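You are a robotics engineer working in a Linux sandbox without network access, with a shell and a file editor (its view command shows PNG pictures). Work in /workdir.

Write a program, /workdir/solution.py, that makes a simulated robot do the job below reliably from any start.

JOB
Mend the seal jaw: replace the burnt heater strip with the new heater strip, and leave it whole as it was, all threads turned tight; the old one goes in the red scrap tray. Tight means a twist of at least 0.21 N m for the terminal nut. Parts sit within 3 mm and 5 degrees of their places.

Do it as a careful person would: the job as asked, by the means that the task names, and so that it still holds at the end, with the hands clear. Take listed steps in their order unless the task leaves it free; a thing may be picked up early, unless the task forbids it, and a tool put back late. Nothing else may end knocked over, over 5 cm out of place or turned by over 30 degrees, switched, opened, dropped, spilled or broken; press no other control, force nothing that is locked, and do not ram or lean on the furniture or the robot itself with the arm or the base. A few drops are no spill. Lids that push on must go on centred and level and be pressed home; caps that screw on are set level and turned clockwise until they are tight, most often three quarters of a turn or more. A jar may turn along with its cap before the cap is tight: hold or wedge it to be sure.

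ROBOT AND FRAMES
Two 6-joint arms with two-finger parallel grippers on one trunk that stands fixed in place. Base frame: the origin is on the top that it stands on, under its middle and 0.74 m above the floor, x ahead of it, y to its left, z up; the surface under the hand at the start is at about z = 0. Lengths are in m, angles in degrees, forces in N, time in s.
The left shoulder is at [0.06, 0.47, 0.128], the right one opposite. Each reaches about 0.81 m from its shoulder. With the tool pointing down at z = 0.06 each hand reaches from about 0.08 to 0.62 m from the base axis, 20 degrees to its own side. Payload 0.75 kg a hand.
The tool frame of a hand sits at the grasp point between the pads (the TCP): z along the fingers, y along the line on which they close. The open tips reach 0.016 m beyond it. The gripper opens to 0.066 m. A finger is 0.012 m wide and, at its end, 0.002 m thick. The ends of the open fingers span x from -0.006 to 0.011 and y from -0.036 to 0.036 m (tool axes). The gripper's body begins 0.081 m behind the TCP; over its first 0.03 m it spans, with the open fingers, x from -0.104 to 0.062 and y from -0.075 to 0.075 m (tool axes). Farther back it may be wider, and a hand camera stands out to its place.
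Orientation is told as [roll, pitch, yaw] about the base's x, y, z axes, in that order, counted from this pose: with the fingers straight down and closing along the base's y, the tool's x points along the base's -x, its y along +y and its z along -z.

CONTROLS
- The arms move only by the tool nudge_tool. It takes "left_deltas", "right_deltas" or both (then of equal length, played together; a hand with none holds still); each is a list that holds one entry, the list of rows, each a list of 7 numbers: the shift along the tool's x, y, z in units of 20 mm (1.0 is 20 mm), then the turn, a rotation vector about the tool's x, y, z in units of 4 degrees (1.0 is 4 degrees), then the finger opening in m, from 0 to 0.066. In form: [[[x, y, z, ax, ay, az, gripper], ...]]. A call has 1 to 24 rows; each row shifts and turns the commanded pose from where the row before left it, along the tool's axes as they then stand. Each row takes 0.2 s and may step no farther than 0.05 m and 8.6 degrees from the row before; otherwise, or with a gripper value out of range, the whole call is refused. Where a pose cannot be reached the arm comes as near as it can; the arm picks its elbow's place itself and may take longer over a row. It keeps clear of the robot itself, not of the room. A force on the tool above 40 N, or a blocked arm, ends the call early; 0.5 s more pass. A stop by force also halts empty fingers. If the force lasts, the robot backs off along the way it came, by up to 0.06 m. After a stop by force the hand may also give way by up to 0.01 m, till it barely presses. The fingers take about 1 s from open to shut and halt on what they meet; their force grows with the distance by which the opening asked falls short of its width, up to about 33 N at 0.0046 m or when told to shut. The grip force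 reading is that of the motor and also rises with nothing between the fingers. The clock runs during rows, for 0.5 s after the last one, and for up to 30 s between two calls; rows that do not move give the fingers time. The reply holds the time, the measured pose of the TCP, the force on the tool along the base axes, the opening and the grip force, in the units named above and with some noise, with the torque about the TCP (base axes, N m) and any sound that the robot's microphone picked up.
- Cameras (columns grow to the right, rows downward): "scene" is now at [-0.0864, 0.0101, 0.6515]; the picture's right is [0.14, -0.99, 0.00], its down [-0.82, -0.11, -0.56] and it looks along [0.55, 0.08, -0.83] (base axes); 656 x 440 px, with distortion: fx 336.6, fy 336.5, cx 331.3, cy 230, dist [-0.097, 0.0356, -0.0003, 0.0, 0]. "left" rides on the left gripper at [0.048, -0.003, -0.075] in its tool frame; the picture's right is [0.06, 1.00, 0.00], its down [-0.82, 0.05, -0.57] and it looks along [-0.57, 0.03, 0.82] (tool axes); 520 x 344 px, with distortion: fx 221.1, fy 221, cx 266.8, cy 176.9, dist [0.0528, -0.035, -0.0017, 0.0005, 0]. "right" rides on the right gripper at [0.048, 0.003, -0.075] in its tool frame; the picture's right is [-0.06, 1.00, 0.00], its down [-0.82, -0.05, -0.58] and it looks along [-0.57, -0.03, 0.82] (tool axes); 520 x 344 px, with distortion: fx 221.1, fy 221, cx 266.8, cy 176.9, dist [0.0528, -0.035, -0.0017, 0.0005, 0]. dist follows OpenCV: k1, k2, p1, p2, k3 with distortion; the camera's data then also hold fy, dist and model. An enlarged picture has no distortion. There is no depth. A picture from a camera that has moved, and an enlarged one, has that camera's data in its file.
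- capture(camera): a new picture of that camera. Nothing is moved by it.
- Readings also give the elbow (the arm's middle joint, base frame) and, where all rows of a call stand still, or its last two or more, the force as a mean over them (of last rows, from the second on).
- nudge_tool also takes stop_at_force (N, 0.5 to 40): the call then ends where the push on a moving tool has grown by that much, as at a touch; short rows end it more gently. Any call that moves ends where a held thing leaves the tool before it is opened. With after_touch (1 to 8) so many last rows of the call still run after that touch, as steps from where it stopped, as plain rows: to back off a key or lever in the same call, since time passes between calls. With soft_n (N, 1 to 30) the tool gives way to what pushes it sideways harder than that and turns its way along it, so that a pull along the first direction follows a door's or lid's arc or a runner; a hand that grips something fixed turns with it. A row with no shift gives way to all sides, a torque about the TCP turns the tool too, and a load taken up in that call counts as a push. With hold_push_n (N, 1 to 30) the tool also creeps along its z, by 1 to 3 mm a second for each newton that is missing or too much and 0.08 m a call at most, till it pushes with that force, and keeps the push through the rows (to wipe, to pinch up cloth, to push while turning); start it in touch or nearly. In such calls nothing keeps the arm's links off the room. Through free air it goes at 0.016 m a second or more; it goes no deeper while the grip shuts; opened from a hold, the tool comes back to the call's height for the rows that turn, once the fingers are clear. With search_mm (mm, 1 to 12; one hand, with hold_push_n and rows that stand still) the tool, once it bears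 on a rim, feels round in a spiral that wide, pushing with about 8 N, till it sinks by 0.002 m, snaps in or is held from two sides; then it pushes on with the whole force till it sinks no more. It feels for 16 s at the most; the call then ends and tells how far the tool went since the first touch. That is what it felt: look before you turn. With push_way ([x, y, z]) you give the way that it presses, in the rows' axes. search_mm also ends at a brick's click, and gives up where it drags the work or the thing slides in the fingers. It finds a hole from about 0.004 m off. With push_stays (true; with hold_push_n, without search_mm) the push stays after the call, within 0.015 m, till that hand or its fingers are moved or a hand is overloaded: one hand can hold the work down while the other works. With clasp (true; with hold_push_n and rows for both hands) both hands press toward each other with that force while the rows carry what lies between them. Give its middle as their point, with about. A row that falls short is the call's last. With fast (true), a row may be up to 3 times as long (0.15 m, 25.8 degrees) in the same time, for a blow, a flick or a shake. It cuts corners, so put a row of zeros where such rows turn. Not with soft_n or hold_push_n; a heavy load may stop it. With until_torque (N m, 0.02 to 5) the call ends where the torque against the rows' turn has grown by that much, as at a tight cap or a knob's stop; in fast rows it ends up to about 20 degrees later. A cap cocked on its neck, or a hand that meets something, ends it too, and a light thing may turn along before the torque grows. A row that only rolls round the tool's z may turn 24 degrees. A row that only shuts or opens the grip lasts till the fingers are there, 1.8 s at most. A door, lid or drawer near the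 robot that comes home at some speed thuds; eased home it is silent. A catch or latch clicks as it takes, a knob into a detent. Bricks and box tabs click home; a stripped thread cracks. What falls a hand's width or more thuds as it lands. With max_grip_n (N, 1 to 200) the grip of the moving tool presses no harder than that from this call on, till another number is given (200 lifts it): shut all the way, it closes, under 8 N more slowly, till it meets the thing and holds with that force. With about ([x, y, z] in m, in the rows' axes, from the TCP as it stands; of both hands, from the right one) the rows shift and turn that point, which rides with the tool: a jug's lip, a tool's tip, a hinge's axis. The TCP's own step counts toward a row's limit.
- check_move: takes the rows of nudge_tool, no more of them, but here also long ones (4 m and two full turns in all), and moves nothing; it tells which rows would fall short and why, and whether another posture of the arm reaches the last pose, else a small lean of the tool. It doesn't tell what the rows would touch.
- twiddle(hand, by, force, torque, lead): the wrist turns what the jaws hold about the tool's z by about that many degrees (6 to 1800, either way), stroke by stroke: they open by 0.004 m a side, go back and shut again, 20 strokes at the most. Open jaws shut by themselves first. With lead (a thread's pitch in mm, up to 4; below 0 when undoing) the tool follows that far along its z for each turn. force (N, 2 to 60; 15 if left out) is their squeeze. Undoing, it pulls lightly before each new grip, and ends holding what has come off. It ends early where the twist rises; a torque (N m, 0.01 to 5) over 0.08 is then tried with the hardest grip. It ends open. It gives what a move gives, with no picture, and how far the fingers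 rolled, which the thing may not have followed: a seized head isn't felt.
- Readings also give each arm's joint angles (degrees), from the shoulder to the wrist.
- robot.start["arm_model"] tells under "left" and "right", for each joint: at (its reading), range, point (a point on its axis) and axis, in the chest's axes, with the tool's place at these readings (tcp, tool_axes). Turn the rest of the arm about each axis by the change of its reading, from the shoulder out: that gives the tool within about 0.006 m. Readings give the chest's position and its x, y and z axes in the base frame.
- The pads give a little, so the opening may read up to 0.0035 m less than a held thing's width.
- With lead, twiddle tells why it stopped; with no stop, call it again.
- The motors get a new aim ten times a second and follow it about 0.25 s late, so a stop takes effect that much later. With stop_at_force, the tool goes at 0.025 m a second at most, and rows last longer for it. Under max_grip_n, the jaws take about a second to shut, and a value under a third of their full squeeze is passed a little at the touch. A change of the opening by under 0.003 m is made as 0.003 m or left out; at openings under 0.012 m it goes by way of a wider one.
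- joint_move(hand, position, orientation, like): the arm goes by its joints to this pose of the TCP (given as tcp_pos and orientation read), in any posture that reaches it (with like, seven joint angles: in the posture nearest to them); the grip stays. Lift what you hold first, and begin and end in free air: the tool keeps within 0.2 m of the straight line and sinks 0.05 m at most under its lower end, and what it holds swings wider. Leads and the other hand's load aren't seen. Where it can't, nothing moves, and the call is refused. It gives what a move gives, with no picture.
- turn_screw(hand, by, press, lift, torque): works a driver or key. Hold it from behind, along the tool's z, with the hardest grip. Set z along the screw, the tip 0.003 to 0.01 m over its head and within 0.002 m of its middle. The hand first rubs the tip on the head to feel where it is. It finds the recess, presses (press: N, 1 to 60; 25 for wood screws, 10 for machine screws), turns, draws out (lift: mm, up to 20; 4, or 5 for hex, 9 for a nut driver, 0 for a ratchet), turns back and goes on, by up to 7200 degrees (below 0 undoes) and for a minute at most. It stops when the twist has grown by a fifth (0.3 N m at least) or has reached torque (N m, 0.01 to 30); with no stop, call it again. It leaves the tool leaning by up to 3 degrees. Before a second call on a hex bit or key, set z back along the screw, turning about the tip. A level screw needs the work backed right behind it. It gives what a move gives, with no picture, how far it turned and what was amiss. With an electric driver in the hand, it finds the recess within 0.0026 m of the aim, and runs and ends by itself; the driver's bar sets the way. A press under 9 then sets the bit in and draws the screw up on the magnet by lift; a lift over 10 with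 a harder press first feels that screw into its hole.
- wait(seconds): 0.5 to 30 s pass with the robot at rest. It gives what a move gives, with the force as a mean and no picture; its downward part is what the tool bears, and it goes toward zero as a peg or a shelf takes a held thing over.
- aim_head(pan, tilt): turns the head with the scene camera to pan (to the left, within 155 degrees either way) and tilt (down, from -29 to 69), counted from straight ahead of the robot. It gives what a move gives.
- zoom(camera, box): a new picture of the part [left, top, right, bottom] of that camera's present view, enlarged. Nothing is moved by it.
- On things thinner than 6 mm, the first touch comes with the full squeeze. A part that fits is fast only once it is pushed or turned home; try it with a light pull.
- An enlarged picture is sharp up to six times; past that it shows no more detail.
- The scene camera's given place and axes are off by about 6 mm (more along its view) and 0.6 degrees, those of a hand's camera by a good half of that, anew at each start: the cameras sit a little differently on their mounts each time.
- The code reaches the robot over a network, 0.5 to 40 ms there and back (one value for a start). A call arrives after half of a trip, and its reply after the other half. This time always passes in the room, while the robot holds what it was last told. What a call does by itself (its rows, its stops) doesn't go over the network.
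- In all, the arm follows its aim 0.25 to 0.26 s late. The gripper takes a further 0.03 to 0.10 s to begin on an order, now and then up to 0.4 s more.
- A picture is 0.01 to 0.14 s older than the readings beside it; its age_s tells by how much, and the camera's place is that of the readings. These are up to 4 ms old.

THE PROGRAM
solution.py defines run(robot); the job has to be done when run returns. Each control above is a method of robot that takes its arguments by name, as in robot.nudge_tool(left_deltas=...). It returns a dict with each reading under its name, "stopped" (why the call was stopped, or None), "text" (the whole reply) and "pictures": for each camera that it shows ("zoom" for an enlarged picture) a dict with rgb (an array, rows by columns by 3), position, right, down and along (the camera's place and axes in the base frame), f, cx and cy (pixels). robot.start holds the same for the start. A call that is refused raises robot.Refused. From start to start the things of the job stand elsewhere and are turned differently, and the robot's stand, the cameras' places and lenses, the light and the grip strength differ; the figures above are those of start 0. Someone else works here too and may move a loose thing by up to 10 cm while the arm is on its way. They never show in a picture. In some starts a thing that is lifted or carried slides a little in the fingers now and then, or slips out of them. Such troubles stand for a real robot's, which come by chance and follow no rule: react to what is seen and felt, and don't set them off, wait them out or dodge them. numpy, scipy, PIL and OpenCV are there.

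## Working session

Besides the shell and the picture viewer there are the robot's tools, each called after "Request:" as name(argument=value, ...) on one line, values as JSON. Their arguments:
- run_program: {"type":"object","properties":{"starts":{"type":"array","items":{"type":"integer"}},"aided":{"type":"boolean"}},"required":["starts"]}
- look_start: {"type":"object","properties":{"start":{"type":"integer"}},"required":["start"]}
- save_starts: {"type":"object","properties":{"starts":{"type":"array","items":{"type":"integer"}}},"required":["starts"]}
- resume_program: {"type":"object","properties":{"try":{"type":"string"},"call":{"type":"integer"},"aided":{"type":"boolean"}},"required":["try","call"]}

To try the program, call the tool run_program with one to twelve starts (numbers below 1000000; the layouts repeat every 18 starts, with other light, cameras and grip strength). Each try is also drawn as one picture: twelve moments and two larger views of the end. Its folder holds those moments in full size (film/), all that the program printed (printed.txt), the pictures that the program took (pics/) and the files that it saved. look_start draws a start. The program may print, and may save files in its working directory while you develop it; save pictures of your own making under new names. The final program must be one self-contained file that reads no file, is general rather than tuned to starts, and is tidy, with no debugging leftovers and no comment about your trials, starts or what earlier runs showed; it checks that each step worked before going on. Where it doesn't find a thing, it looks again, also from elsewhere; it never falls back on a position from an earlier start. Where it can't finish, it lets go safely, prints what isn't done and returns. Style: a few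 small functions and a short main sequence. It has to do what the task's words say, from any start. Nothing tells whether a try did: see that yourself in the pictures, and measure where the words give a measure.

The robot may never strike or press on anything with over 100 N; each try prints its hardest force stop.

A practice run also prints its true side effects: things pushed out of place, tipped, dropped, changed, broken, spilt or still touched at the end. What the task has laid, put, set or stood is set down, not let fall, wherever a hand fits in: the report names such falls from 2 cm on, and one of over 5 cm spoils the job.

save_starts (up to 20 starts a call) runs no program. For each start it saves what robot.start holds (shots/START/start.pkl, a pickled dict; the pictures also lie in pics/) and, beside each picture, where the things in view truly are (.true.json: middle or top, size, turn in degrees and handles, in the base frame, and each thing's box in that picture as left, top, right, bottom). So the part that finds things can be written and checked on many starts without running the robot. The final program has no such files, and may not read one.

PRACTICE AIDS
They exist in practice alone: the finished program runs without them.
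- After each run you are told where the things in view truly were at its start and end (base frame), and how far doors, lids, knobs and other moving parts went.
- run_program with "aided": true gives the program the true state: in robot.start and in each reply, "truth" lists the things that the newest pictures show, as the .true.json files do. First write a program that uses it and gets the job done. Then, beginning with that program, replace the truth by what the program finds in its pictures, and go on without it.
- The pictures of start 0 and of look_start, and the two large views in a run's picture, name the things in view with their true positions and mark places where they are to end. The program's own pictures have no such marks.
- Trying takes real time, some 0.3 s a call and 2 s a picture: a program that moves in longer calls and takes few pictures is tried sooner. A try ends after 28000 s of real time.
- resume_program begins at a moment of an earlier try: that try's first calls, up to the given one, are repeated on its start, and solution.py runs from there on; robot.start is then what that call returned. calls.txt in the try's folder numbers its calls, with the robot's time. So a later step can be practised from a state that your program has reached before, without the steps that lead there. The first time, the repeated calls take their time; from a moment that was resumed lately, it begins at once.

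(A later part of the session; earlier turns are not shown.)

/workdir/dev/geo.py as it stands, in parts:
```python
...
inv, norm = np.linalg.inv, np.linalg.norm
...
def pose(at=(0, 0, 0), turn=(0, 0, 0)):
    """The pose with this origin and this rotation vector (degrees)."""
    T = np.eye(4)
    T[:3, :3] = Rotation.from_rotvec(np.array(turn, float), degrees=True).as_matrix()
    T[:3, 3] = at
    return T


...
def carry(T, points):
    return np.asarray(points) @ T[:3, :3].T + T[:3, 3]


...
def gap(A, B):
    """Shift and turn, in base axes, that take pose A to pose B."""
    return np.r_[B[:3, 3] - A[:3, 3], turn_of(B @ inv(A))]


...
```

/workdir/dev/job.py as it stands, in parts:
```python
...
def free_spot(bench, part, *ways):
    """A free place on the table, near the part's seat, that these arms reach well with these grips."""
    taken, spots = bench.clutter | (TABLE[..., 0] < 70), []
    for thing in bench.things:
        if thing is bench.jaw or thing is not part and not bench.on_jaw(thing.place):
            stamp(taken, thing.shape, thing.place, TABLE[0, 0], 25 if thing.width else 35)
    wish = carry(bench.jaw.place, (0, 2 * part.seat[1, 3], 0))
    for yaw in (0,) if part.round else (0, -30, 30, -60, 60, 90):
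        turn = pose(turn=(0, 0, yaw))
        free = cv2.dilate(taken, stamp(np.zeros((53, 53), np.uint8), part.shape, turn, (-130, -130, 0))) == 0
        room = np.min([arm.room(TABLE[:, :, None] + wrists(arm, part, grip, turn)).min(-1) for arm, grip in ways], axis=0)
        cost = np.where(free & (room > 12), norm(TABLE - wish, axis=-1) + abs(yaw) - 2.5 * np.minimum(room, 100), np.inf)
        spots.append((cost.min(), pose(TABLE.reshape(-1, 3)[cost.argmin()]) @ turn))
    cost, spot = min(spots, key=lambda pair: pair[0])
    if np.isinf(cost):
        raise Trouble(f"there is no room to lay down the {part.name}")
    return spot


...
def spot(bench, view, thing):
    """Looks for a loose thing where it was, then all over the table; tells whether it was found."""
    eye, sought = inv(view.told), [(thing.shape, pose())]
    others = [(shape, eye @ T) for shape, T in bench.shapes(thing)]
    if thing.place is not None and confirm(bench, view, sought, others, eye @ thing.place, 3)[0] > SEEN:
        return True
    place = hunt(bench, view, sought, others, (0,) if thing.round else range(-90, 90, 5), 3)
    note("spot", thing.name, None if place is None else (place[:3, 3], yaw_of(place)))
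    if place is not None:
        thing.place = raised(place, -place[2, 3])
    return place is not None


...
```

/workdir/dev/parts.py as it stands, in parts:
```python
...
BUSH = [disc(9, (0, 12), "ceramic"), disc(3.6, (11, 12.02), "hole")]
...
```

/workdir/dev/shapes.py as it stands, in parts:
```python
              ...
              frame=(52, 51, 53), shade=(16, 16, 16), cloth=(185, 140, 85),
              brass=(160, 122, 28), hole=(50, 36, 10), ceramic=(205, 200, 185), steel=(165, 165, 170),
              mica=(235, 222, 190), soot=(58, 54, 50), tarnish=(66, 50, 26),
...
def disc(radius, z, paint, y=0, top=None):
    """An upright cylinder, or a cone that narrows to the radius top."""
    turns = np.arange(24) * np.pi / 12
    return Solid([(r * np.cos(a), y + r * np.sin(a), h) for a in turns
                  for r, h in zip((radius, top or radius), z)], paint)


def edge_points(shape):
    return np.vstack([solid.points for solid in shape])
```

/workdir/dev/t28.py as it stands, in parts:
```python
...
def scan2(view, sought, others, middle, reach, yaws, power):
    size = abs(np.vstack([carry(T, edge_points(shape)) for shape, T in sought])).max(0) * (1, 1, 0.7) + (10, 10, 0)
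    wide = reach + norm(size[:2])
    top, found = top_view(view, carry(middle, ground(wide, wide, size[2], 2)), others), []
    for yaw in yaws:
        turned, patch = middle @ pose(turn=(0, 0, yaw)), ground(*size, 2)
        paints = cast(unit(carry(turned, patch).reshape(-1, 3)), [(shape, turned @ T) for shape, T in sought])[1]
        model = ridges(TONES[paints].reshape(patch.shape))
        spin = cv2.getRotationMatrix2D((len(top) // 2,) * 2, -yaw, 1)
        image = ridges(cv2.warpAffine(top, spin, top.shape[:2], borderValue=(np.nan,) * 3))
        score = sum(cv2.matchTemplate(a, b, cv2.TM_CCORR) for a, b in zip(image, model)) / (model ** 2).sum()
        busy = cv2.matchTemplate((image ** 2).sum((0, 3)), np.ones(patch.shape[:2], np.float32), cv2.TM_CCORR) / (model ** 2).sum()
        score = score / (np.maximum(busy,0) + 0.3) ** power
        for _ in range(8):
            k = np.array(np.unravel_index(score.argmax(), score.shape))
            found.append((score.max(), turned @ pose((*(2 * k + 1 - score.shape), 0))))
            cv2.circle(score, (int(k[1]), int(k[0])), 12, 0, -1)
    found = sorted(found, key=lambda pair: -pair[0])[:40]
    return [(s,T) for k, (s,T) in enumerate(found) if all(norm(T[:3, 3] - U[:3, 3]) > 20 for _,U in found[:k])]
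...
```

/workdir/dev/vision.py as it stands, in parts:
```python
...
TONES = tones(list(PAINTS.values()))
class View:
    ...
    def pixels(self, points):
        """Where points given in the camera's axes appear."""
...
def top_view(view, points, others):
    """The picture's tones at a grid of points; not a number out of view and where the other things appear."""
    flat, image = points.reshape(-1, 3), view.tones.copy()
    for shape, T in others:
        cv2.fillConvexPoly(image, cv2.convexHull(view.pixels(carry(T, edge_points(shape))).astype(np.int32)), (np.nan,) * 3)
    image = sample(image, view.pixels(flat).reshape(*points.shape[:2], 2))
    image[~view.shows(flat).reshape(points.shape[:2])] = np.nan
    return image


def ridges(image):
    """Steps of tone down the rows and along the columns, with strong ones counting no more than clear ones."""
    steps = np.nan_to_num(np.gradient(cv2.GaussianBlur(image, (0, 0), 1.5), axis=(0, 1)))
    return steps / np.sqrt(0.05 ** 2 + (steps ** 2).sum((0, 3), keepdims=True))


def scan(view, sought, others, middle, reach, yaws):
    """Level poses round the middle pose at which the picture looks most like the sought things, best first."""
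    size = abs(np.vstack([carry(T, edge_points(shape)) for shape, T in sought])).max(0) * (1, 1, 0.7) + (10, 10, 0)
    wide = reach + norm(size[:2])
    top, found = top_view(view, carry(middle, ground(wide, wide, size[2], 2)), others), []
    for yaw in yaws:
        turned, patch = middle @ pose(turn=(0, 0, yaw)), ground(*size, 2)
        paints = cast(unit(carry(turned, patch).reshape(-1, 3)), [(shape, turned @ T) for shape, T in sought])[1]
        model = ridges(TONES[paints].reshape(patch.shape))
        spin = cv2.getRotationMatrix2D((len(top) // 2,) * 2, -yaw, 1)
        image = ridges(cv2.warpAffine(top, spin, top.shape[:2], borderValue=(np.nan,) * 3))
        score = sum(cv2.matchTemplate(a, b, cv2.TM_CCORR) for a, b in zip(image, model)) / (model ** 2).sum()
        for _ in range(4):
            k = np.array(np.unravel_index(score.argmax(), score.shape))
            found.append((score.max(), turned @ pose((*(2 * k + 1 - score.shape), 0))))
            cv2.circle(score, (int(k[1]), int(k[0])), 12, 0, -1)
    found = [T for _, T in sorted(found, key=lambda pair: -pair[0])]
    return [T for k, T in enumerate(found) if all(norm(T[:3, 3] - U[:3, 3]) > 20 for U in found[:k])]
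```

```bash
cd /workdir/dev; sed -n 340,670p job.py; cat main.py dbg.py devlog.py
```

```text
    return whole


def unscrew(arm, nut):
    """Turns the nut off its stud and keeps hold of it."""
    if arm.sign > 0:
        arm.send(rolled(arm.sent, STROKE))
    for _ in range(360 * (TURNS + 3) // STROKE):
        if not stroke(arm, nut, 1):
            break
        if nut.undone > 360 * (TURNS - 0.4) and not holds(arm):
            nut.undone, nut.seated = 360 * TURNS, False
            arm.move(raised(arm.tool, 10), free=False)
            if arm.sign > 0:
                arm.send(rolled(arm.sent, -STROKE))
            return
    raise Trouble(f"the {nut.name} does not come off")


def twist(arm):
    """Turns the hand a little clockwise and returns the torque against that."""
    arm.send([arm.sent @ pose(turn=(0, 0, 4))] * 3)
    return arm.reply[arm.side + "_wrist_torque"][2]


def tighten(arm, nut, goal):
    """Turns the nut in small steps with the hardest grip; returns the greatest torque beyond the wrist's friction."""
    arm.send([nut.width + 12])
    arm.settle(goal)
    friction, most = max(twist(arm), 0.03), 0
    arm.send([0], max_grip_n=200)
    for _ in range(20):
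        most = max(most, twist(arm) - friction)
        note("twist", friction, arm.reply[arm.side + "_wrist_torque"][2], arm.q[5], arm.opening)
        if most > TIGHT:
            break
    return most


def screw_on(arm, nut, goal):
    """Starts the held nut on its thread, runs it down and tightens it."""
    for _ in range(3):
        arm.settle(raised(goal, 7), 0.6)
        feel_down(arm, goal)
        arm.send(rolled(arm.sent, -STROKE))
        if holds(arm):
            break
        arm.send(rolled(arm.sent, STROKE))
    else:
        raise Trouble(f"the {nut.name} does not take its thread")
    nut.seated, nut.place = True, goal @ arm.held
    nut.turn(-STROKE)
    for _ in range(360 * (TURNS + 2) // STROKE):
        if not stroke(arm, nut, -1, until_torque=0.15):
            goal = nut.place @ inv(arm.held)
            torque = tighten(arm, nut, goal)
            if torque > 0.8 * TIGHT:
                nut.fast = nut.undone < 300
                print(f"{nut.name}: {torque:.2f} N m")
                return
            arm.send([nut.width + 12])
            arm.settle(goal @ pose(turn=(0, 0, STROKE)))
    raise Trouble(f"the {nut.name} does not get tight")


# ---------------------------------------------------------------- taking and setting down

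def approach(bench, arm, part, grip):
    """Brings the open fingers round the part, looking at it on the way down."""
    part.place = facing(arm, part, part.place)
    hover(bench, arm, raised(part.place @ grip, 45), min(part.width + 16, 66))
    for height, slack in ((16, 7), (0, 1)):
        if not (see_jaw(bench, arm, part) if part.seated else see_loose(bench, arm, part, slack)):
            arm.doubt = arm.doubt + DOUBT * (0.5 if part.seated else 0.1)
            part.place = part.place if part.seated else None
            raise Trouble(f"the {part.name} is not where it was")
        arm.move(raised(part.place @ grip, height))
    arm.settle(part.place @ grip)
    for depth in (4, 5, 6) if part.hold == 16 else ():
        miss = arm.move(raised(part.place @ grip, -depth), free=False)
        arm.send([arm.aim(arm.q)] * 2)
        note("touch", -miss[2] - depth, gap(part.place @ grip, arm.tool))
        if gap(part.place @ grip, arm.tool)[2] < 1.3:
            break


def ends(arm):
    """The heights of the held part's two ends."""
    return carry(arm.tool @ arm.held, [(0, -STUD, 0), (0, STUD, 0)])[:, 2]


def draw_off(bench, arm):
    """Raises a long part along the studs in short steps, keeping it level and easing toward an end that drags."""
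    held, hole = arm.held, pose((0, STUD * np.sign(-np.diff(ends(arm))[0]), 5))
    start, ease = flat(arm.tool @ held @ hole) @ inv(hole), 0
    for _ in range(14):
        pivot = turn_of(inv(held) @ arm.held)[0]
        goal = start @ pose((0, ease, min(ends(arm).max(), CARRY) + 8 - start[2, 3]), (-pivot, 0, 0))
        arm.move(goal @ inv(held), step=4, free=False)
        see_held(bench, arm)
        note("   draw", ends(arm), round(pivot, 1), ease, gap(goal @ inv(held), arm.tool))
        if ends(arm).min() > TIP + 1:
            return
        ease = np.clip(ease - 1.2 * np.clip(np.fix(np.diff(ends(arm))[0] / 4.5), -1, 1), -3, 3)


def lift(bench, arm):
    """Lifts the gripped part to a safe height; lets go of it if it is stuck."""
    part = arm.load
    if not part.round and part.shape is not COVER and bench.on_jaw(arm.tool @ arm.held):
        draw_off(bench, arm)
    miss = arm.move(raised(arm.tool, max(min(safe_height(arm) - arm.tool[2, 3], 90), 1)), step=12, free=False)
    note("lift", miss, arm.opening)
    if miss[2] > 12 or ends(arm).min() < TIP - 4 * part.round:
        release(arm, None)
        raise Trouble(f"the {part.name} is stuck")


def take(bench, arm, part, grip):
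    """Grips the part, frees it from the jaw if it is there, and lifts it."""
    approach(bench, arm, part, grip)
    arm.load, part.fast, part.taken = part, False, True
    arm.held = pose((inv(arm.tool) @ part.place @ grip)[:3, 3] * (1, 0, 1)) @ inv(grip)
    if part.seated and part.shape is NUT:
        unscrew(arm, part)
    else:
        part.seated = False
        t0 = arm.tool
        arm.send([0], max_grip_n=200)
        note("shut", part.name, arm.opening, arm.held[:3, 3], gap(t0, arm.tool)[:3])
    lift(bench, arm)


def fetch(bench, part, target):
    """Takes the part with an arm that can bring it to the target, handing it over on the table if need be."""
    if part.place is None:
        search_jaw(bench, part)
    way = choose_grip(bench, part, part.place, target) or hand_over(bench, part, target)
    note("fetch", part.name, way[0].side, turn_of(way[1] @ DOWN))
    take(bench, way[0], part, way[1])
    return way[0]


def hand_over(bench, part, target):
    """Lays the part where an arm that reaches the target can take it; returns that arm and its grip."""
    first, second = way_to(bench, part, part.place), way_to(bench, part, target)
    place = free_spot(bench, part, first, second)
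    take(bench, first[0], part, first[1])
    lay_down(bench, first[0], place)
    return second


def release(arm, place):
    """Opens the fingers and rises clear of the part."""
    part, arm.load = arm.load, None
    part.place = place
    arm.send([min(part.width + 16, 66)])
    arm.move(raised(arm.tool, 36))


def lay_down(bench, arm, place=None):
    """Sets the held part down at a place, or else on a free spot."""
    part = arm.load
    place = facing(arm, part, free_spot(bench, part, (arm, inv(arm.held))) if place is None else place)
    stamp(bench.clutter, part.shape, place, TABLE[0, 0], 25)
    travel(arm, raised(place @ inv(arm.held), 25))
    see_held(bench, arm)
    miss = arm.move(raised(place @ inv(arm.held), -3), step=8, free=False)
    note("down", part.name, place[:3, 3], yaw_of(place), miss, arm.opening)
    if miss[2] < -8:
        raise Trouble(f"something lies where the {part.name} was to go")
    release(arm, place)
    if not see_loose(bench, arm, part, 2):
        raise Trouble(f"the {part.name} is not seen where it was laid")


def feel_down(arm, goal):
    """Lowers the held part to a hand pose; where it rests on a rim, pushes, then lets the robot feel for the hole."""
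    if arm.move(raised(goal, -1.5), step=3, free=False)[2] < -3:
        note("   straight", gap(goal, arm.tool))
        arm.move(goal, free=False, push=3)
    note("   feel", gap(goal, arm.tool))
    if arm.tool[2, 3] - goal[2, 3] > 1.5 and arm.load.shape is not COVER:
        if arm.send([arm.sent], hold_push_n=6, search_mm=5):
            arm.regain()
        note("   search", gap(goal, arm.tool))
    return arm.tool[2, 3] - goal[2, 3] < 1.5


def line_up(bench, arm):
    """Brings the held part over its seat and looks at both; returns the seat as the hand faces it."""
    part = arm.load
    seat = facing(arm, part, bench.seat(part))
    arm.error, arm.doubt = arm.lessons.get(part.seat[1, 3], (arm.error, arm.doubt))
    travel(arm, raised(seat @ inv(arm.held), CARRY - seat[2, 3]))
    if part.shape is NUT and arm.sign > 0:
        arm.send(rolled(arm.sent, STROKE))
        seat = seat @ pose(turn=(0, 0, STROKE))
    if not see_held(bench, arm):
        raise Trouble(f"the {part.name} is not seen in the fingers")
    if part.shape is COVER:
        arm.move(raised(seat @ inv(arm.held), part.rim + 8))
    if not see_jaw(bench, arm, part) and part.seat[1, 3] not in arm.lessons:
        raise Trouble("the jaw is not seen")
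    note("held", arm.held[:3, 3], turn_of(arm.held @ DOWN))
    return seat


def lower(bench, arm, seat):
    """Lowers the held part past the rim and then home; tells whether it went there and stayed level."""
    part, goal = arm.load, seat @ inv(arm.held)
    arm.settle(raised(goal, part.rim + 4), 0.6)
    note("above", gap(raised(goal, part.rim + 4), arm.tool))
    for height in (part.rim - 5, 1):
        if not feel_down(arm, raised(goal, height)):
            return False
        if not part.round and see_held(bench, arm) and np.ptp(ends(arm)) > 6:
            note("   hung", ends(arm))
            return False
    return True


def fit_on(bench, arm):
    """Puts the held part on its seat and checks it there."""
    part, seat = arm.load, line_up(bench, arm)
    if part.shape is NUT:
        screw_on(arm, part, seat @ inv(arm.held))
        return release(arm, part.place)
    for again in (True, True, False):
        if lower(bench, arm, seat):
            break
        lift(bench, arm)
        if not again:
            bench.stack[0].fast &= part.shape is not FRAME
            raise Trouble(f"the {part.name} does not go down on its seat")
        seat = line_up(bench, arm)
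    release(arm, seat)
    part.seated = part.shape is not COVER
    if not (see_jaw(bench, arm, part) if part.seated else see_seated(bench, arm, part)):
        part.seated, part.place = False, None
        raise Trouble(f"the {part.name} is not seen on its seat")
    note("seated", gap(seat, part.place))
    part.seated, part.fast = True, (abs(gap(seat, part.place)[:2]) < (0.9, 1.2)).all()


# ---------------------------------------------------------------- the steps of the job

def prepare(bench):
    for arm in bench.arms:
        arm.regain()
        withdraw(arm)
        for lower in (0, 60, 50):
            arm.move(raised(arm.tool, -lower))
            if arm.calibrate():
                break


def bring_near(bench, part):
    if part.place is not None and not choose_grip(bench, part, part.place, bench.seat(part)):
        hand_over(bench, part, bench.seat(part))


def take_off(bench, part):
    if bench.on_jaw(part.place):
        lay_down(bench, fetch(bench, part, bench.seat(part)))


def scrap(bench, part):
    bed = raised(bench.tray.place, 4)
    if part.place is None or (abs(carry(inv(bed) @ part.place, edge_points(part.shape))).max(0) > (51, 136, 14)).any():
        arm = fetch(bench, part, bed)
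        travel(arm, raised(facing(arm, part, bed) @ inv(arm.held), 70))
        if not see_loose(bench, arm, bench.tray, 7):
            raise Trouble("the scrap tray is not where it was")
        lay_down(bench, arm, raised(bench.tray.place, 4))


def look_over(bench):
    survey(bench)
    scrap(bench, bench.burnt)


def put_on(bench, part):
    if part.shape is FRAME and not bench.stack[0].fast and not bench.on_jaw(part.place):
        put_on(bench, bench.stack[0])
    for _ in range(3):
        if not part.fast:
            fit_on(bench, fetch(bench, part, bench.seat(part)))
    if part.shape is NUT and not part.fast:
        raise Trouble(f"the {part.name} binds before it is down")


def clear_hands(bench):
    """Lays down whatever is held, and takes the open hands out of the way."""
    for arm in bench.arms:
        if arm.load and arm.load.seated:
            release(arm, arm.load.place)
        elif arm.load:
            lift(bench, arm)
            lay_down(bench, arm)
        if arm.grip < 1:
            arm.send([min(arm.opening + 16, 66)])
        withdraw(arm)


def persist(bench, step, *part):
    """Does a step; after a mishap it clears the hands, looks round and tries again."""
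    for attempt in range(5):
        try:
            if attempt:
                clear_hands(bench)
                survey(bench)
            step(bench, *part)
            checkpoint(bench, step.__name__ + " " + "".join(p.name for p in part))
            return True
        except (Trouble, bench.robot.Refused) as trouble:
            note("TROUBLE", SPY.calls, trouble)
            print(f"Mishap: {trouble}.")
    return False


def steps(bench):
    """What is to be done, in order: words, step and the part it concerns."""
    return [("check the hands' cameras", prepare), ("find the things", survey),
            ("bring the new strip within reach", bring_near, bench.new),
            *[(f"take off the {bench.stack[k].name}", take_off, bench.stack[k]) for k in (5, 3, 4, 2, 1, 0)],
            ("put the burnt strip in the scrap tray", scrap, bench.burnt),
            *[(f"put on the {part.name}", put_on, part) for part in [bench.new] + bench.stack],
            ("check that the burnt strip is still in the tray", look_over)]


def run(robot):
    robot = SPY.setup(robot)
    bench = Bench(robot)
    to_do = steps(bench)
    while to_do and persist(bench, *to_do[0][1:]):
        to_do.pop(0)
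    persist(bench, clear_hands)
    print("Not done: " + "; ".join(step[0] for step in to_do) if to_do else "The seal jaw is mended.")
    DEBUG_END()
def overlay(view, sought, others, scale=2, extra=None):
    im=cv2.resize(view.rgb.astype(np.uint8),None,fx=scale,fy=scale,interpolation=cv2.INTER_CUBIC)
    points, across, step, weight = outline(view, sought, others)
    if len(points):
        here=view.pixels(points); g=max(1,PLAY*view.f[0]/np.median(points[:,2])); off,clear=edge_offsets(view,here,across,step,2.5*g)
        for p,o,c in zip(here,off,clear):
            col=(0,255,0) if abs(o)<1.5*g and c>0.3 else (255,0,255)
            q=(p+0.5)*scale-0.5
            cv2.circle(im,(int(round(q[0]*8)),int(round(q[1]*8))),8,col,-1,cv2.LINE_AA,3)
    if extra: cv2.putText(im,extra,(4,18),0,0.6,(255,255,0),2)
    return im
def sheet(ims,out,cols=3):
    h=max(i.shape[0] for i in ims); w=max(i.shape[1] for i in ims)
    W=np.zeros((h*((len(ims)+cols-1)//cols),w*cols,3),np.uint8)
    for k,i in enumerate(ims): W[h*(k//cols):h*(k//cols)+i.shape[0],w*(k%cols):w*(k%cols)+i.shape[1]]=i
    cv2.imwrite(out,W[:,:,::-1])
np.set_printoptions(precision=2,suppress=True,linewidth=200)
def loadpic(path):
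    import json
    d=json.load(open(path.replace('.png','.json'))); d['rgb']=cv2.imread(path)[:,:,::-1].copy(); return d
import pickle, time, os
LOG=[]; COST={}; PRINT=False
def DEBUG(arm,tag,views,seen,pivot,x,share,left):
    M=pivot@pose(x[:3],x[3:])@inv(pivot)
    names='+'.join(NAMES.get(id(s),'?') for s,T in seen[0])[:24]
    k=SPY.calls
    note(f'  [{k}] t={SPY.time} {names} share {share:.2f} x',x,'sd',np.sqrt(np.diag(left)))
    LOG.append(dict(tag=tag,call=k,side=arm and arm.side,views=[dict(v.__dict__,rgb=v.rgb.astype(np.uint8),tones=None) for v in views],
        seen=[[(NAMES.get(id(s),'?'),T) for s,T in g] for g in seen],M=M,pivot=pivot,x=x,share=share,left=left,
        q=arm and arm.q,mount=arm and arm.mount,tool=arm and arm.tool,opening=arm and arm.opening))
    sheet([overlay(v,[(s,M@T) for s,T in seen[0]],seen[1],1,f'{k} {names} {share:.2f}') for v in views],f'fit{k:04d}_{len(LOG)%10}.jpg',len(views))
def note(*a):
    with open('notes.txt','a') as f: print(*a,file=f)
def DEBUG_STOP(arm):
    note('!!',SPY.calls,said(arm.reply))
    if arm.load and 'left the tool' in arm.reply['text']:
        was=arm.tool@arm.held; arm.picture(); SPY.wait(seconds=1); arm.picture(); SPY.capture(camera='scene')
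        note('SLIP',arm.load.name,'from',arm.load.place[:3,3],'at',was[:3,3],'now',truth(arm.load.name.split()[-1]))
MOVES=[]
def DEBUG_MOVE(arm,q0,before,q,cmd,free): MOVES.append(dict(call=SPY.calls,side=arm.side,q0=q0,before=before,goal=q,cmd=cmd,got=arm.q,free=free,load=arm.load and arm.load.name))
def dump(**kw):
    pickle.dump(dict(log=LOG,moves=MOVES,**kw),open('log.pkl','wb'))
    print('cost',{k:(v[0],round(v[1]),round(v[2])) for k,v in COST.items()},'real',round(time.time()-SPY.t0))
def truth(*names):
    return [(t['name'],t['centre'],t['yaw'],t['tilt']) for t in SPY.truth or [] if any(n in t['name'] for n in names) and 'centre' in t]
def said(r): return [l for l in r['text'].split('\n') if not l.startswith(('left_','right_','chest','head'))]
NAMES={id(v):k for k,v in globals().items() if k.isupper() and isinstance(v,list) and v and isinstance(v[0],Solid)}
class Spy:
    def setup(self,robot):
        self.robot=robot; self.start=robot.start; self.Refused=robot.Refused; self.calls=0; self.time=robot.start.get('time',0); self.truth=robot.start.get('truth'); self.t0=time.time()
        return self
    def __getattr__(self,name):
        f=getattr(self.__dict__['robot'],name)
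        def g(**kw):
            t=time.time(); r=f(**kw); self.calls+=1
            c=COST.setdefault(name,[0,0,0]); c[0]+=1; c[1]+=time.time()-t; c[2]+=r.get('time',self.time)-self.time
            self.time=r.get('time',self.time); self.truth=r.get('truth') or self.truth
            return r
        return g
SPY=Spy()
def checkpoint(bench,label):
    """Saves the program's state so that a later run can go on from this call."""
    st=dict(calls=SPY.calls,label=label,arms=[{k:v for k,v in a.__dict__.items() if k not in('robot','lens','reply','load')} for a in bench.arms], loads=[a.load and a.load.name for a in bench.arms],
            lens=[a.lens.__dict__ for a in bench.arms],
            things={n:{k:v for k,v in t.__dict__.items() if k in('place','seated','undone','fast','taken')} for n,t in ((t.name,t) for t in bench.things)},clutter=bench.clutter,head=bench.head)
    pickle.dump(st,open(f'state{SPY.calls}.pkl','wb')); note('==',SPY.calls,f't={SPY.time}',label,truth(label.split()[-1])); print('==',SPY.calls,f't={SPY.time}',label) if PRINT else 0
def restore(path):
    st=pickle.load(open(path,'rb')); SPY.calls=st['calls']; arms=[]
    for d,l in zip(st['arms'],st['lens']):
        a=Arm.__new__(Arm); a.__dict__.update(d); a.robot=SPY; a.reply=SPY.start; a.lens=View.__new__(View); a.lens.__dict__.update(l); arms.append(a)
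    bench=Bench.__new__(Bench); A=globals()['Arm']; it=iter(arms); globals()['Arm']=lambda r,s: next(it); bench.__init__(SPY); globals()['Arm']=A
    bench.T=T={t.name:t for t in bench.things}; bench.clutter=st['clutter']; bench.head=st.get('head',pose())
    for n,d in st['things'].items(): T[n].__dict__.update(d)
    for a,n in zip(arms,st.get('loads',[None,None])): a.load=n and T[n]
    return bench
def DEBUG_END(): dump()
```

```bash
cd /workdir/dev; mkdir -p old/v30; cp geo.py shapes.py parts.py vision.py arm.py job.py main.py old/v30/; cat t30.py; echo -----; cat s6.py; echo ----; cat off.py; cat e23.py
```

```text
exec(open('off.py').read())
import collections,time,itertools
D=pickle.load(open('scanset.pkl','rb'))
def ridges2(image,sig):
    steps = np.nan_to_num(np.gradient(cv2.GaussianBlur(image, (0, 0), sig), axis=(0, 1)))
    return steps / np.sqrt(0.05 ** 2 + (steps ** 2).sum((0, 3), keepdims=True))
def scan2(view, sought, others, middle, reach, yaws, opts):
    size = abs(np.vstack([carry(T, edge_points(shape)) for shape, T in sought])).max(0) * (1, 1, 0.7) + (10, 10, 0)
    wide = reach + norm(size[:2])
    top = top_view(view, carry(middle, ground(wide, wide, size[2], 2)), others); out={}
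    for shade,sig,power,win in opts:
      found=[]
      for yaw in yaws:
        turned, patch = middle @ pose(turn=(0, 0, yaw)), ground(*size, 2)
        rays=unit(carry(turned, patch).reshape(-1, 3))
        depth,paints = cast(rays, [(shape, turned @ T) for shape, T in sought])
        z=carry(inv(turned),rays*depth[:,None])[:,2]
        t=TONES[paints].copy(); t[(paints!=0)&(z<size[2]/0.7-1),0]-=shade
        model = ridges2(t.reshape(patch.shape),sig)
        spin = cv2.getRotationMatrix2D((len(top) // 2,) * 2, -yaw, 1)
        image = ridges2(cv2.warpAffine(top, spin, top.shape[:2], borderValue=(np.nan,) * 3),sig)
        score = sum(cv2.matchTemplate(a, b, cv2.TM_CCORR) for a, b in zip(image, model)) / (model ** 2).sum()
        busy = cv2.matchTemplate(cv2.blur((image ** 2).sum((0, 3)),(win,win)), np.ones(patch.shape[:2], np.float32), cv2.TM_CCORR) / (model ** 2).sum()
        score = score / (np.maximum(busy,0) + 0.3) ** power
        for _ in range(12):
            k = np.array(np.unravel_index(score.argmax(), score.shape))
            found.append((score.max(), turned @ pose((*(2 * k + 1 - score.shape), 0))))
            cv2.circle(score, (int(k[1]), int(k[0])), 12, 0, -1)
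      found = sorted(found, key=lambda pair: -pair[0])[:40]
      out[shade,sig,power,win]=[(s,T) for k, (s,T) in enumerate(found) if all(norm(T[:3, 3] - U[:3, 3]) > 20 for _,U in found[:k])]
    return out
R=collections.defaultdict(list)
opts=[(sh,sig,p,w) for sh in (0,0.55) for sig in (0.8,1.5) for p,w in ((0,1),(0.5,1),(0.5,31))]
for d in D:
    if d['name'] not in('BUSH','NUT'): continue
    view=View(loadpic(d['pic'])); view.told=view.told@d['head']
    others=[(globals()[k],T) for k,T in d['others']]
    for o,f in scan2(view,[(globals()[d['name']],pose())],others,inv(view.told)@pose((280,0,0)),480,(0,),opts).items():
        ok=[k for k,(s,T) in enumerate(f) if norm(T[:3,3]-d['T'][:3,3])<12]
        R[d['name'],o].append((ok[0],f[ok[0]][0]/[s for k,(s,T) in enumerate(f) if k not in ok][0]) if ok else (99,0))
for k in sorted(R): a=np.array(R[k]); print(k,*a[:,0].astype(int),'ratio min/med',a[:,1].min().round(2),np.median(a[:,1]).round(2))
-----
exec(open('/workdir/dev/off.py').read())
import json,glob
def note(*a): pass
ims=[]
for k in [int(a) for a in sys.argv[1:]] or range(18):
    class R: start=pickle.load(open(f'/workdir/shots/{k}/start.pkl','rb'))
    v=View(R.start['pictures']['scene'])
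    T={t['name']:t for t in json.load(open(glob.glob(f'/workdir/shots/{k}/pics/*scene.true.json')[0]))['things'] if 'centre' in t}
    b=Bench(R); flat=lambda t: pose(np.array(t['centre'])*[1000,1000,0],(0,0,t['yaw']+90))
    b.jaw.place=flat(T['clamp frame'])
    for t in b.things: t.place=b.seat(t)
    b.tray.place=flat(T['red scrap tray']); b.new.place=flat(T['new heater strip'])
    map_clutter(b,v); txt=[]
    d=lambda w: w[0].side[0]+str(int(round(np.degrees(np.arccos(-w[1][2,2])))))
    try:
        seat=b.seat(b.new); w=choose_grip(b,b.new,b.new.place,seat)
        if not w:
            f,w=choose_grip(b,b.new,b.new.place),choose_grip(b,b.new,seat); b.new.place=free_spot(b,b.new,f,w); txt.append('over '+d(f))
        txt.append('new '+d(w))
        for i in (5,3,4,2,1,0):
            p=b.stack[i]; w=choose_grip(b,p,p.place); p.seated=False; p.place=free_spot(b,p,w); txt.append(p.name+' '+d(w))
        txt.append('burnt '+d(choose_grip(b,b.burnt,b.burnt.place,b.tray.place)))
    except Exception as e: txt.append(repr(e))
    print(k,*txt,sep='; ')
    P=carry(inv(v.told),TABLE); im=sample(v.rgb,v.pixels(P.reshape(-1,3)).reshape(*P.shape[:2],2)); im[b.clutter>0]*=(1,0.6,0.6)
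    for t in b.stack+[b.new]: im[stamp(np.zeros_like(b.clutter),t.shape,t.place,TABLE[0,0])>0]=(0,0,255) if t is not b.new else (0,255,255)
    im=cv2.resize(im[::-1,::-1].astype(np.uint8),None,fx=2,fy=2); cv2.putText(im,str(k),(4,20),0,0.8,(255,255,0),2); ims.append(im)
sheet(ims,'/workdir/pics/m.png',4)
----
import pickle,sys
for f in 'geo shapes parts vision arm job dbg'.split(): exec(open(f'/workdir/dev/{f}.py').read())
def mkview(d):
    v=View.__new__(View); v.__dict__.update(d); v.rgb=v.rgb.astype(np.float32); v.tones=tones(v.rgb); return v
def loadlog(*runs): return [e for r in runs for e in pickle.load(open(f'/workdir/runs/{r}/log.pkl','rb'))['log']]
def groups(e): return [[(globals()[n] if n!='?' else fingers(e['opening']),T) for n,T in g] for g in e['seen']]
def mkarm(k,side):
    class R: start=pickle.load(open(f'/workdir/shots/{k}/start.pkl','rb'))
    return Arm(R,side)
def run(robot):
    robot=SPY.setup(robot); bench=restore('/workdir/runs/025_start16/state195.pkl'); T=bench.T; part=bench.burnt
    try:
        arm,grip=choose_grip(bench,part,part.place,raised(bench.tray.place,4))
        def tr():
            return [(t['centre'],t['yaw'],t['tilt']) for t in SPY.truth if 'burnt' in t['name']]
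        def look():
            h=arm.held; ok=see_held(bench,arm); seen=arm.held; arm.held=h; return (inv(h)@seen)[1:3,3],turn_of(inv(h)@seen)[0].round(1)
        for trial,(amp,rise,step) in enumerate(((2,4,30),(2,4,3),(3,4,4),(1.2,4,30),(-1.5,0,12),(2,2,30))*2):
            approach(bench,arm,part,grip)
            arm.send([arm.aim(arm.q)]*2)
            arm.load=part; arm.held=pose((inv(arm.tool) @ part.place @ grip)[:3, 3] * (1, 0, 1)) @ inv(grip); part.seated=False
            t0=arm.tool; arm.send([0],max_grip_n=200); t1=arm.tool
            goals=[shifted(t1,np.r_[0,amp*(-1)**k,z]) for k,z in enumerate(range(rise,30,rise))]+[raised(t1,30)] if rise else [shifted(t1,np.r_[0,amp,z]) for z in(4,30)]
            try: miss=arm.move(*goals,step=step,free=False)
            except Trouble as e: print(e,said(arm.reply)); return
            l=look()
            print(amp,rise,step,'went',gap(t1,arm.tool),tr(),l)
            miss=arm.move(t1,step=12,free=False,push=3)
            release(arm,bench.seat(part)); part.seated=True
    finally:
        dump()
```

```bash
cd /workdir/dev; python3 - <<'E'
import re
s=open('job.py').read()
s=s.replace("if gap(part.place @ grip, arm.tool)[2] < 1.3:","if gap(part.place @ grip, arm.tool)[2] < 2.2:")
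s=s.replace("- 2.5 * np.minimum(room, 100)","- 5 * np.minimum(room, 100)")
s=s.replace("eye, sought = inv(view.told), [(thing.shape, pose())]","eye, sought = inv(view.told), [(BUSH_FROM_AFAR if thing.shape is BUSH else thing.shape, pose())]")
open('job.py','w').write(s)
s=open('parts.py').read()
s=s.replace('NUT = [','BUSH_FROM_AFAR = [disc(9, (0, 11.9), "dim"), disc(9, (11.8, 12), "ceramic"), BUSH[1]]\nNUT = [')
open('parts.py','w').write(s)
s=open('shapes.py').read()
s=s.replace('ceramic=(205, 200, 185), steel','ceramic=(205, 200, 185), dim=(118, 114, 104), steel')
open('shapes.py','w').write(s)
s=open('vision.py').read()
s=s.replace('''    for shape, T in others:
        cv2.fillConvexPoly(image, cv2.convexHull(view.pixels(carry(T, edge_points(shape))).astype(np.int32)), (np.nan,) * 3)
''','''    for corners in [view.pixels(carry(T, solid.points)) for shape, T in others for solid in shape]:
        cv2.fillConvexPoly(image, cv2.convexHull(corners.astype(np.int32)), (np.nan,) * 3)
''')
s=s.replace("def ridges(image):","def ridges(image, blur):").replace("cv2.GaussianBlur(image, (0, 0), 1.5), axis","cv2.GaussianBlur(image, (0, 0), blur), axis")
s=s.replace("    wide = reach + norm(size[:2])\n","    wide, blur = reach + norm(size[:2]), 0.8 + norm(size[:2]) / 200\n")
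s=s.replace("ridges(TONES[paints].reshape(patch.shape))","ridges(TONES[paints].reshape(patch.shape), blur)").replace("borderValue=(np.nan,) * 3))\n        score","borderValue=(np.nan,) * 3), blur)\n        score")
s=s.replace("for _ in range(4):\n            k = np.array(np.unravel","for _ in range(4 if len(yaws) > 1 else 8):\n            k = np.array(np.unravel")
open('vision.py','w').write(s)
E
cat t28.py t29.py; cat t31.py; python3 s6.py
```

```text
exec(open('off.py').read())
import collections,time
D=pickle.load(open('scanset.pkl','rb'))
def scan2(view, sought, others, middle, reach, yaws, power):
    size = abs(np.vstack([carry(T, edge_points(shape)) for shape, T in sought])).max(0) * (1, 1, 0.7) + (10, 10, 0)
    wide = reach + norm(size[:2])
    top, found = top_view(view, carry(middle, ground(wide, wide, size[2], 2)), others), []
    for yaw in yaws:
        turned, patch = middle @ pose(turn=(0, 0, yaw)), ground(*size, 2)
        paints = cast(unit(carry(turned, patch).reshape(-1, 3)), [(shape, turned @ T) for shape, T in sought])[1]
        model = ridges(TONES[paints].reshape(patch.shape))
        spin = cv2.getRotationMatrix2D((len(top) // 2,) * 2, -yaw, 1)
        image = ridges(cv2.warpAffine(top, spin, top.shape[:2], borderValue=(np.nan,) * 3))
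        score = sum(cv2.matchTemplate(a, b, cv2.TM_CCORR) for a, b in zip(image, model)) / (model ** 2).sum()
        busy = cv2.matchTemplate((image ** 2).sum((0, 3)), np.ones(patch.shape[:2], np.float32), cv2.TM_CCORR) / (model ** 2).sum()
        score = score / (np.maximum(busy,0) + 0.3) ** power
        for _ in range(8):
            k = np.array(np.unravel_index(score.argmax(), score.shape))
            found.append((score.max(), turned @ pose((*(2 * k + 1 - score.shape), 0))))
            cv2.circle(score, (int(k[1]), int(k[0])), 12, 0, -1)
    found = sorted(found, key=lambda pair: -pair[0])[:40]
    return [(s,T) for k, (s,T) in enumerate(found) if all(norm(T[:3, 3] - U[:3, 3]) > 20 for _,U in found[:k])]
R=collections.defaultdict(list); n=collections.Counter()
for d in D:
    n[d['name']]+=1
    rnd=d['name'] in('BUSH','NUT')
    if not rnd and n[d['name']]>6: continue
    view=View(loadpic(d['pic'])); view.told=view.told@d['head']
    others=[(globals()[k],T) for k,T in d['others']]
    for power in (0,0.5,1):
        f=scan2(view,[(globals()[d['name']],pose())],others,inv(view.told)@pose((280,0,0)),480,(0,) if rnd else range(-90,90,5),power)
        ok=[k for k,(s,T) in enumerate(f) if norm(T[:3,3]-d['T'][:3,3])<16]
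        R[d['name'],power].append(f"{ok[0]}:{f[ok[0]][0]/[s for k,(s,T) in enumerate(f) if k not in ok][0]:.1f}" if ok else '-')
for k in sorted(R): print(k,*R[k])
exec(open('off.py').read())
D=pickle.load(open('scanset.pkl','rb')); ims=[]
for d in D:
    if d['name']!='BUSH': continue
    view=View(loadpic(d['pic'])); c=view.pixels(carry(d['T'],[(0,0,8)]))[0].round().astype(int)
    im=cv2.resize(view.rgb[c[1]-14:c[1]+14,c[0]-14:c[0]+14].astype(np.uint8),None,fx=7,fy=7,interpolation=cv2.INTER_NEAREST)
    cv2.putText(im,d['pic'][12:19],(2,14),0,0.5,(255,255,0),1); ims.append(im)
sheet(ims,'/workdir/pics/m.png',7)
exec(open('off.py').read())
import glob,os,collections
PAINTS['dim']=(118,114,104); PAINT['dim']=len(PAINT); TONES=tones(list(PAINTS.values()))
B2=[disc(9,(0,11.9),"dim"),disc(9,(11.8,12),"ceramic"),disc(3.6,(11,12.02),"hole")]
R=collections.defaultdict(list); last=None
for r in sorted(glob.glob('../runs/030_*'))[:9]:
    for e in loadlog(os.path.basename(r)):
        if [n for n,T in e['seen'][0]]!=['BUSH'] or e['call']==last: continue
        last=e['call']
        kind='scene' if e['tag']=='scene' else 'held' if e['opening']<19 else 'loose'
        if e['share']<0.6: kind+=' absent'
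        views=[mkview(v) for v in e['views']]; g=groups(e); T=g[0][0][1]
        doubt=dict(scene=spread(5,5,3,.5,.5,.01),held=spread(0.2,1,1,.5,.2,.01),loose=spread(3,3,1.5,1.5,1.5,.01))[kind.split()[0]]
        a=fit(views,[(BUSH,T)],g[1],T,doubt); b=fit(views,[(B2,T)],g[1],T,doubt)
        R[kind].append(np.r_[a[1],b[1],b[0][:3]-a[0][:3]])
for k,v in R.items(): v=np.array(v); print(k,len(v),'old',np.sort(v[:,0])[[0,1,len(v)//2,-1]] if len(v)>1 else v,'new',np.sort(v[:,1])[[0,1,len(v)//2,-1]] if len(v)>1 else v,'diff mean',v[:,2:].mean(0),'sd',v[:,2:].std(0))
0; over r0; new l20; left nut l0; left bush l0; right nut r5; right bush r5; frame l20; cover l20; burnt l20
1; new r0; left nut l0; left bush l0; right nut r0; right bush r0; frame r0; cover r0; burnt l8
2; new r4; left nut l0; left bush l0; right nut r0; right bush r0; frame l0; cover l0; burnt l0
3; new r0; left nut r0; left bush r0; right nut r0; right bush r0; frame r0; cover r0; burnt l8
4; new r0; left nut l0; left bush l0; right nut r0; right bush r0; frame r0; cover r0; burnt l0
5; new r0; left nut l0; left bush l0; right nut r0; right bush r0; frame l0; cover l0; burnt l0
6; new r4; left nut l0; left bush l0; right nut r0; right bush r0; frame l0; cover l0; burnt l0
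7; new r0; left nut l0; left bush l0; right nut r0; right bush r0; frame l0; cover l0; burnt l0
8; new r0; left nut l0; left bush l0; right nut r0; right bush r0; frame r0; cover r0; burnt l0
9; new r0; left nut l0; left bush l0; right nut r0; right bush r0; frame r0; cover r0; burnt l16
10; new r0; left nut l0; left bush l0; right nut r0; right bush r0; frame r0; cover r0; burnt l0
11; new r0; left nut l0; left bush l0; right nut r0; right bush r0; frame l0; cover l0; burnt l0
12; new r0; left nut l0; left bush l0; right nut r0; right bush r0; frame l0; cover l0; burnt l0
13; new r0; left nut l0; left bush l0; right nut r0; right bush r0; frame r0; cover r0; burnt l16
14; new r0; left nut l0; left bush l0; right nut r0; right bush r0; frame l0; cover l0; burnt l0
15; new r0; left nut l0; left bush l0; right nut r0; right bush r0; frame r0; cover r0; burnt l4
16; new r0; left nut l0; left bush l0; right nut r0; right bush r0; frame r0; cover r0; burnt l12
17; new r0; left nut l0; left bush l0; right nut r0; right bush r0; frame r0; cover r0; burnt l12
```

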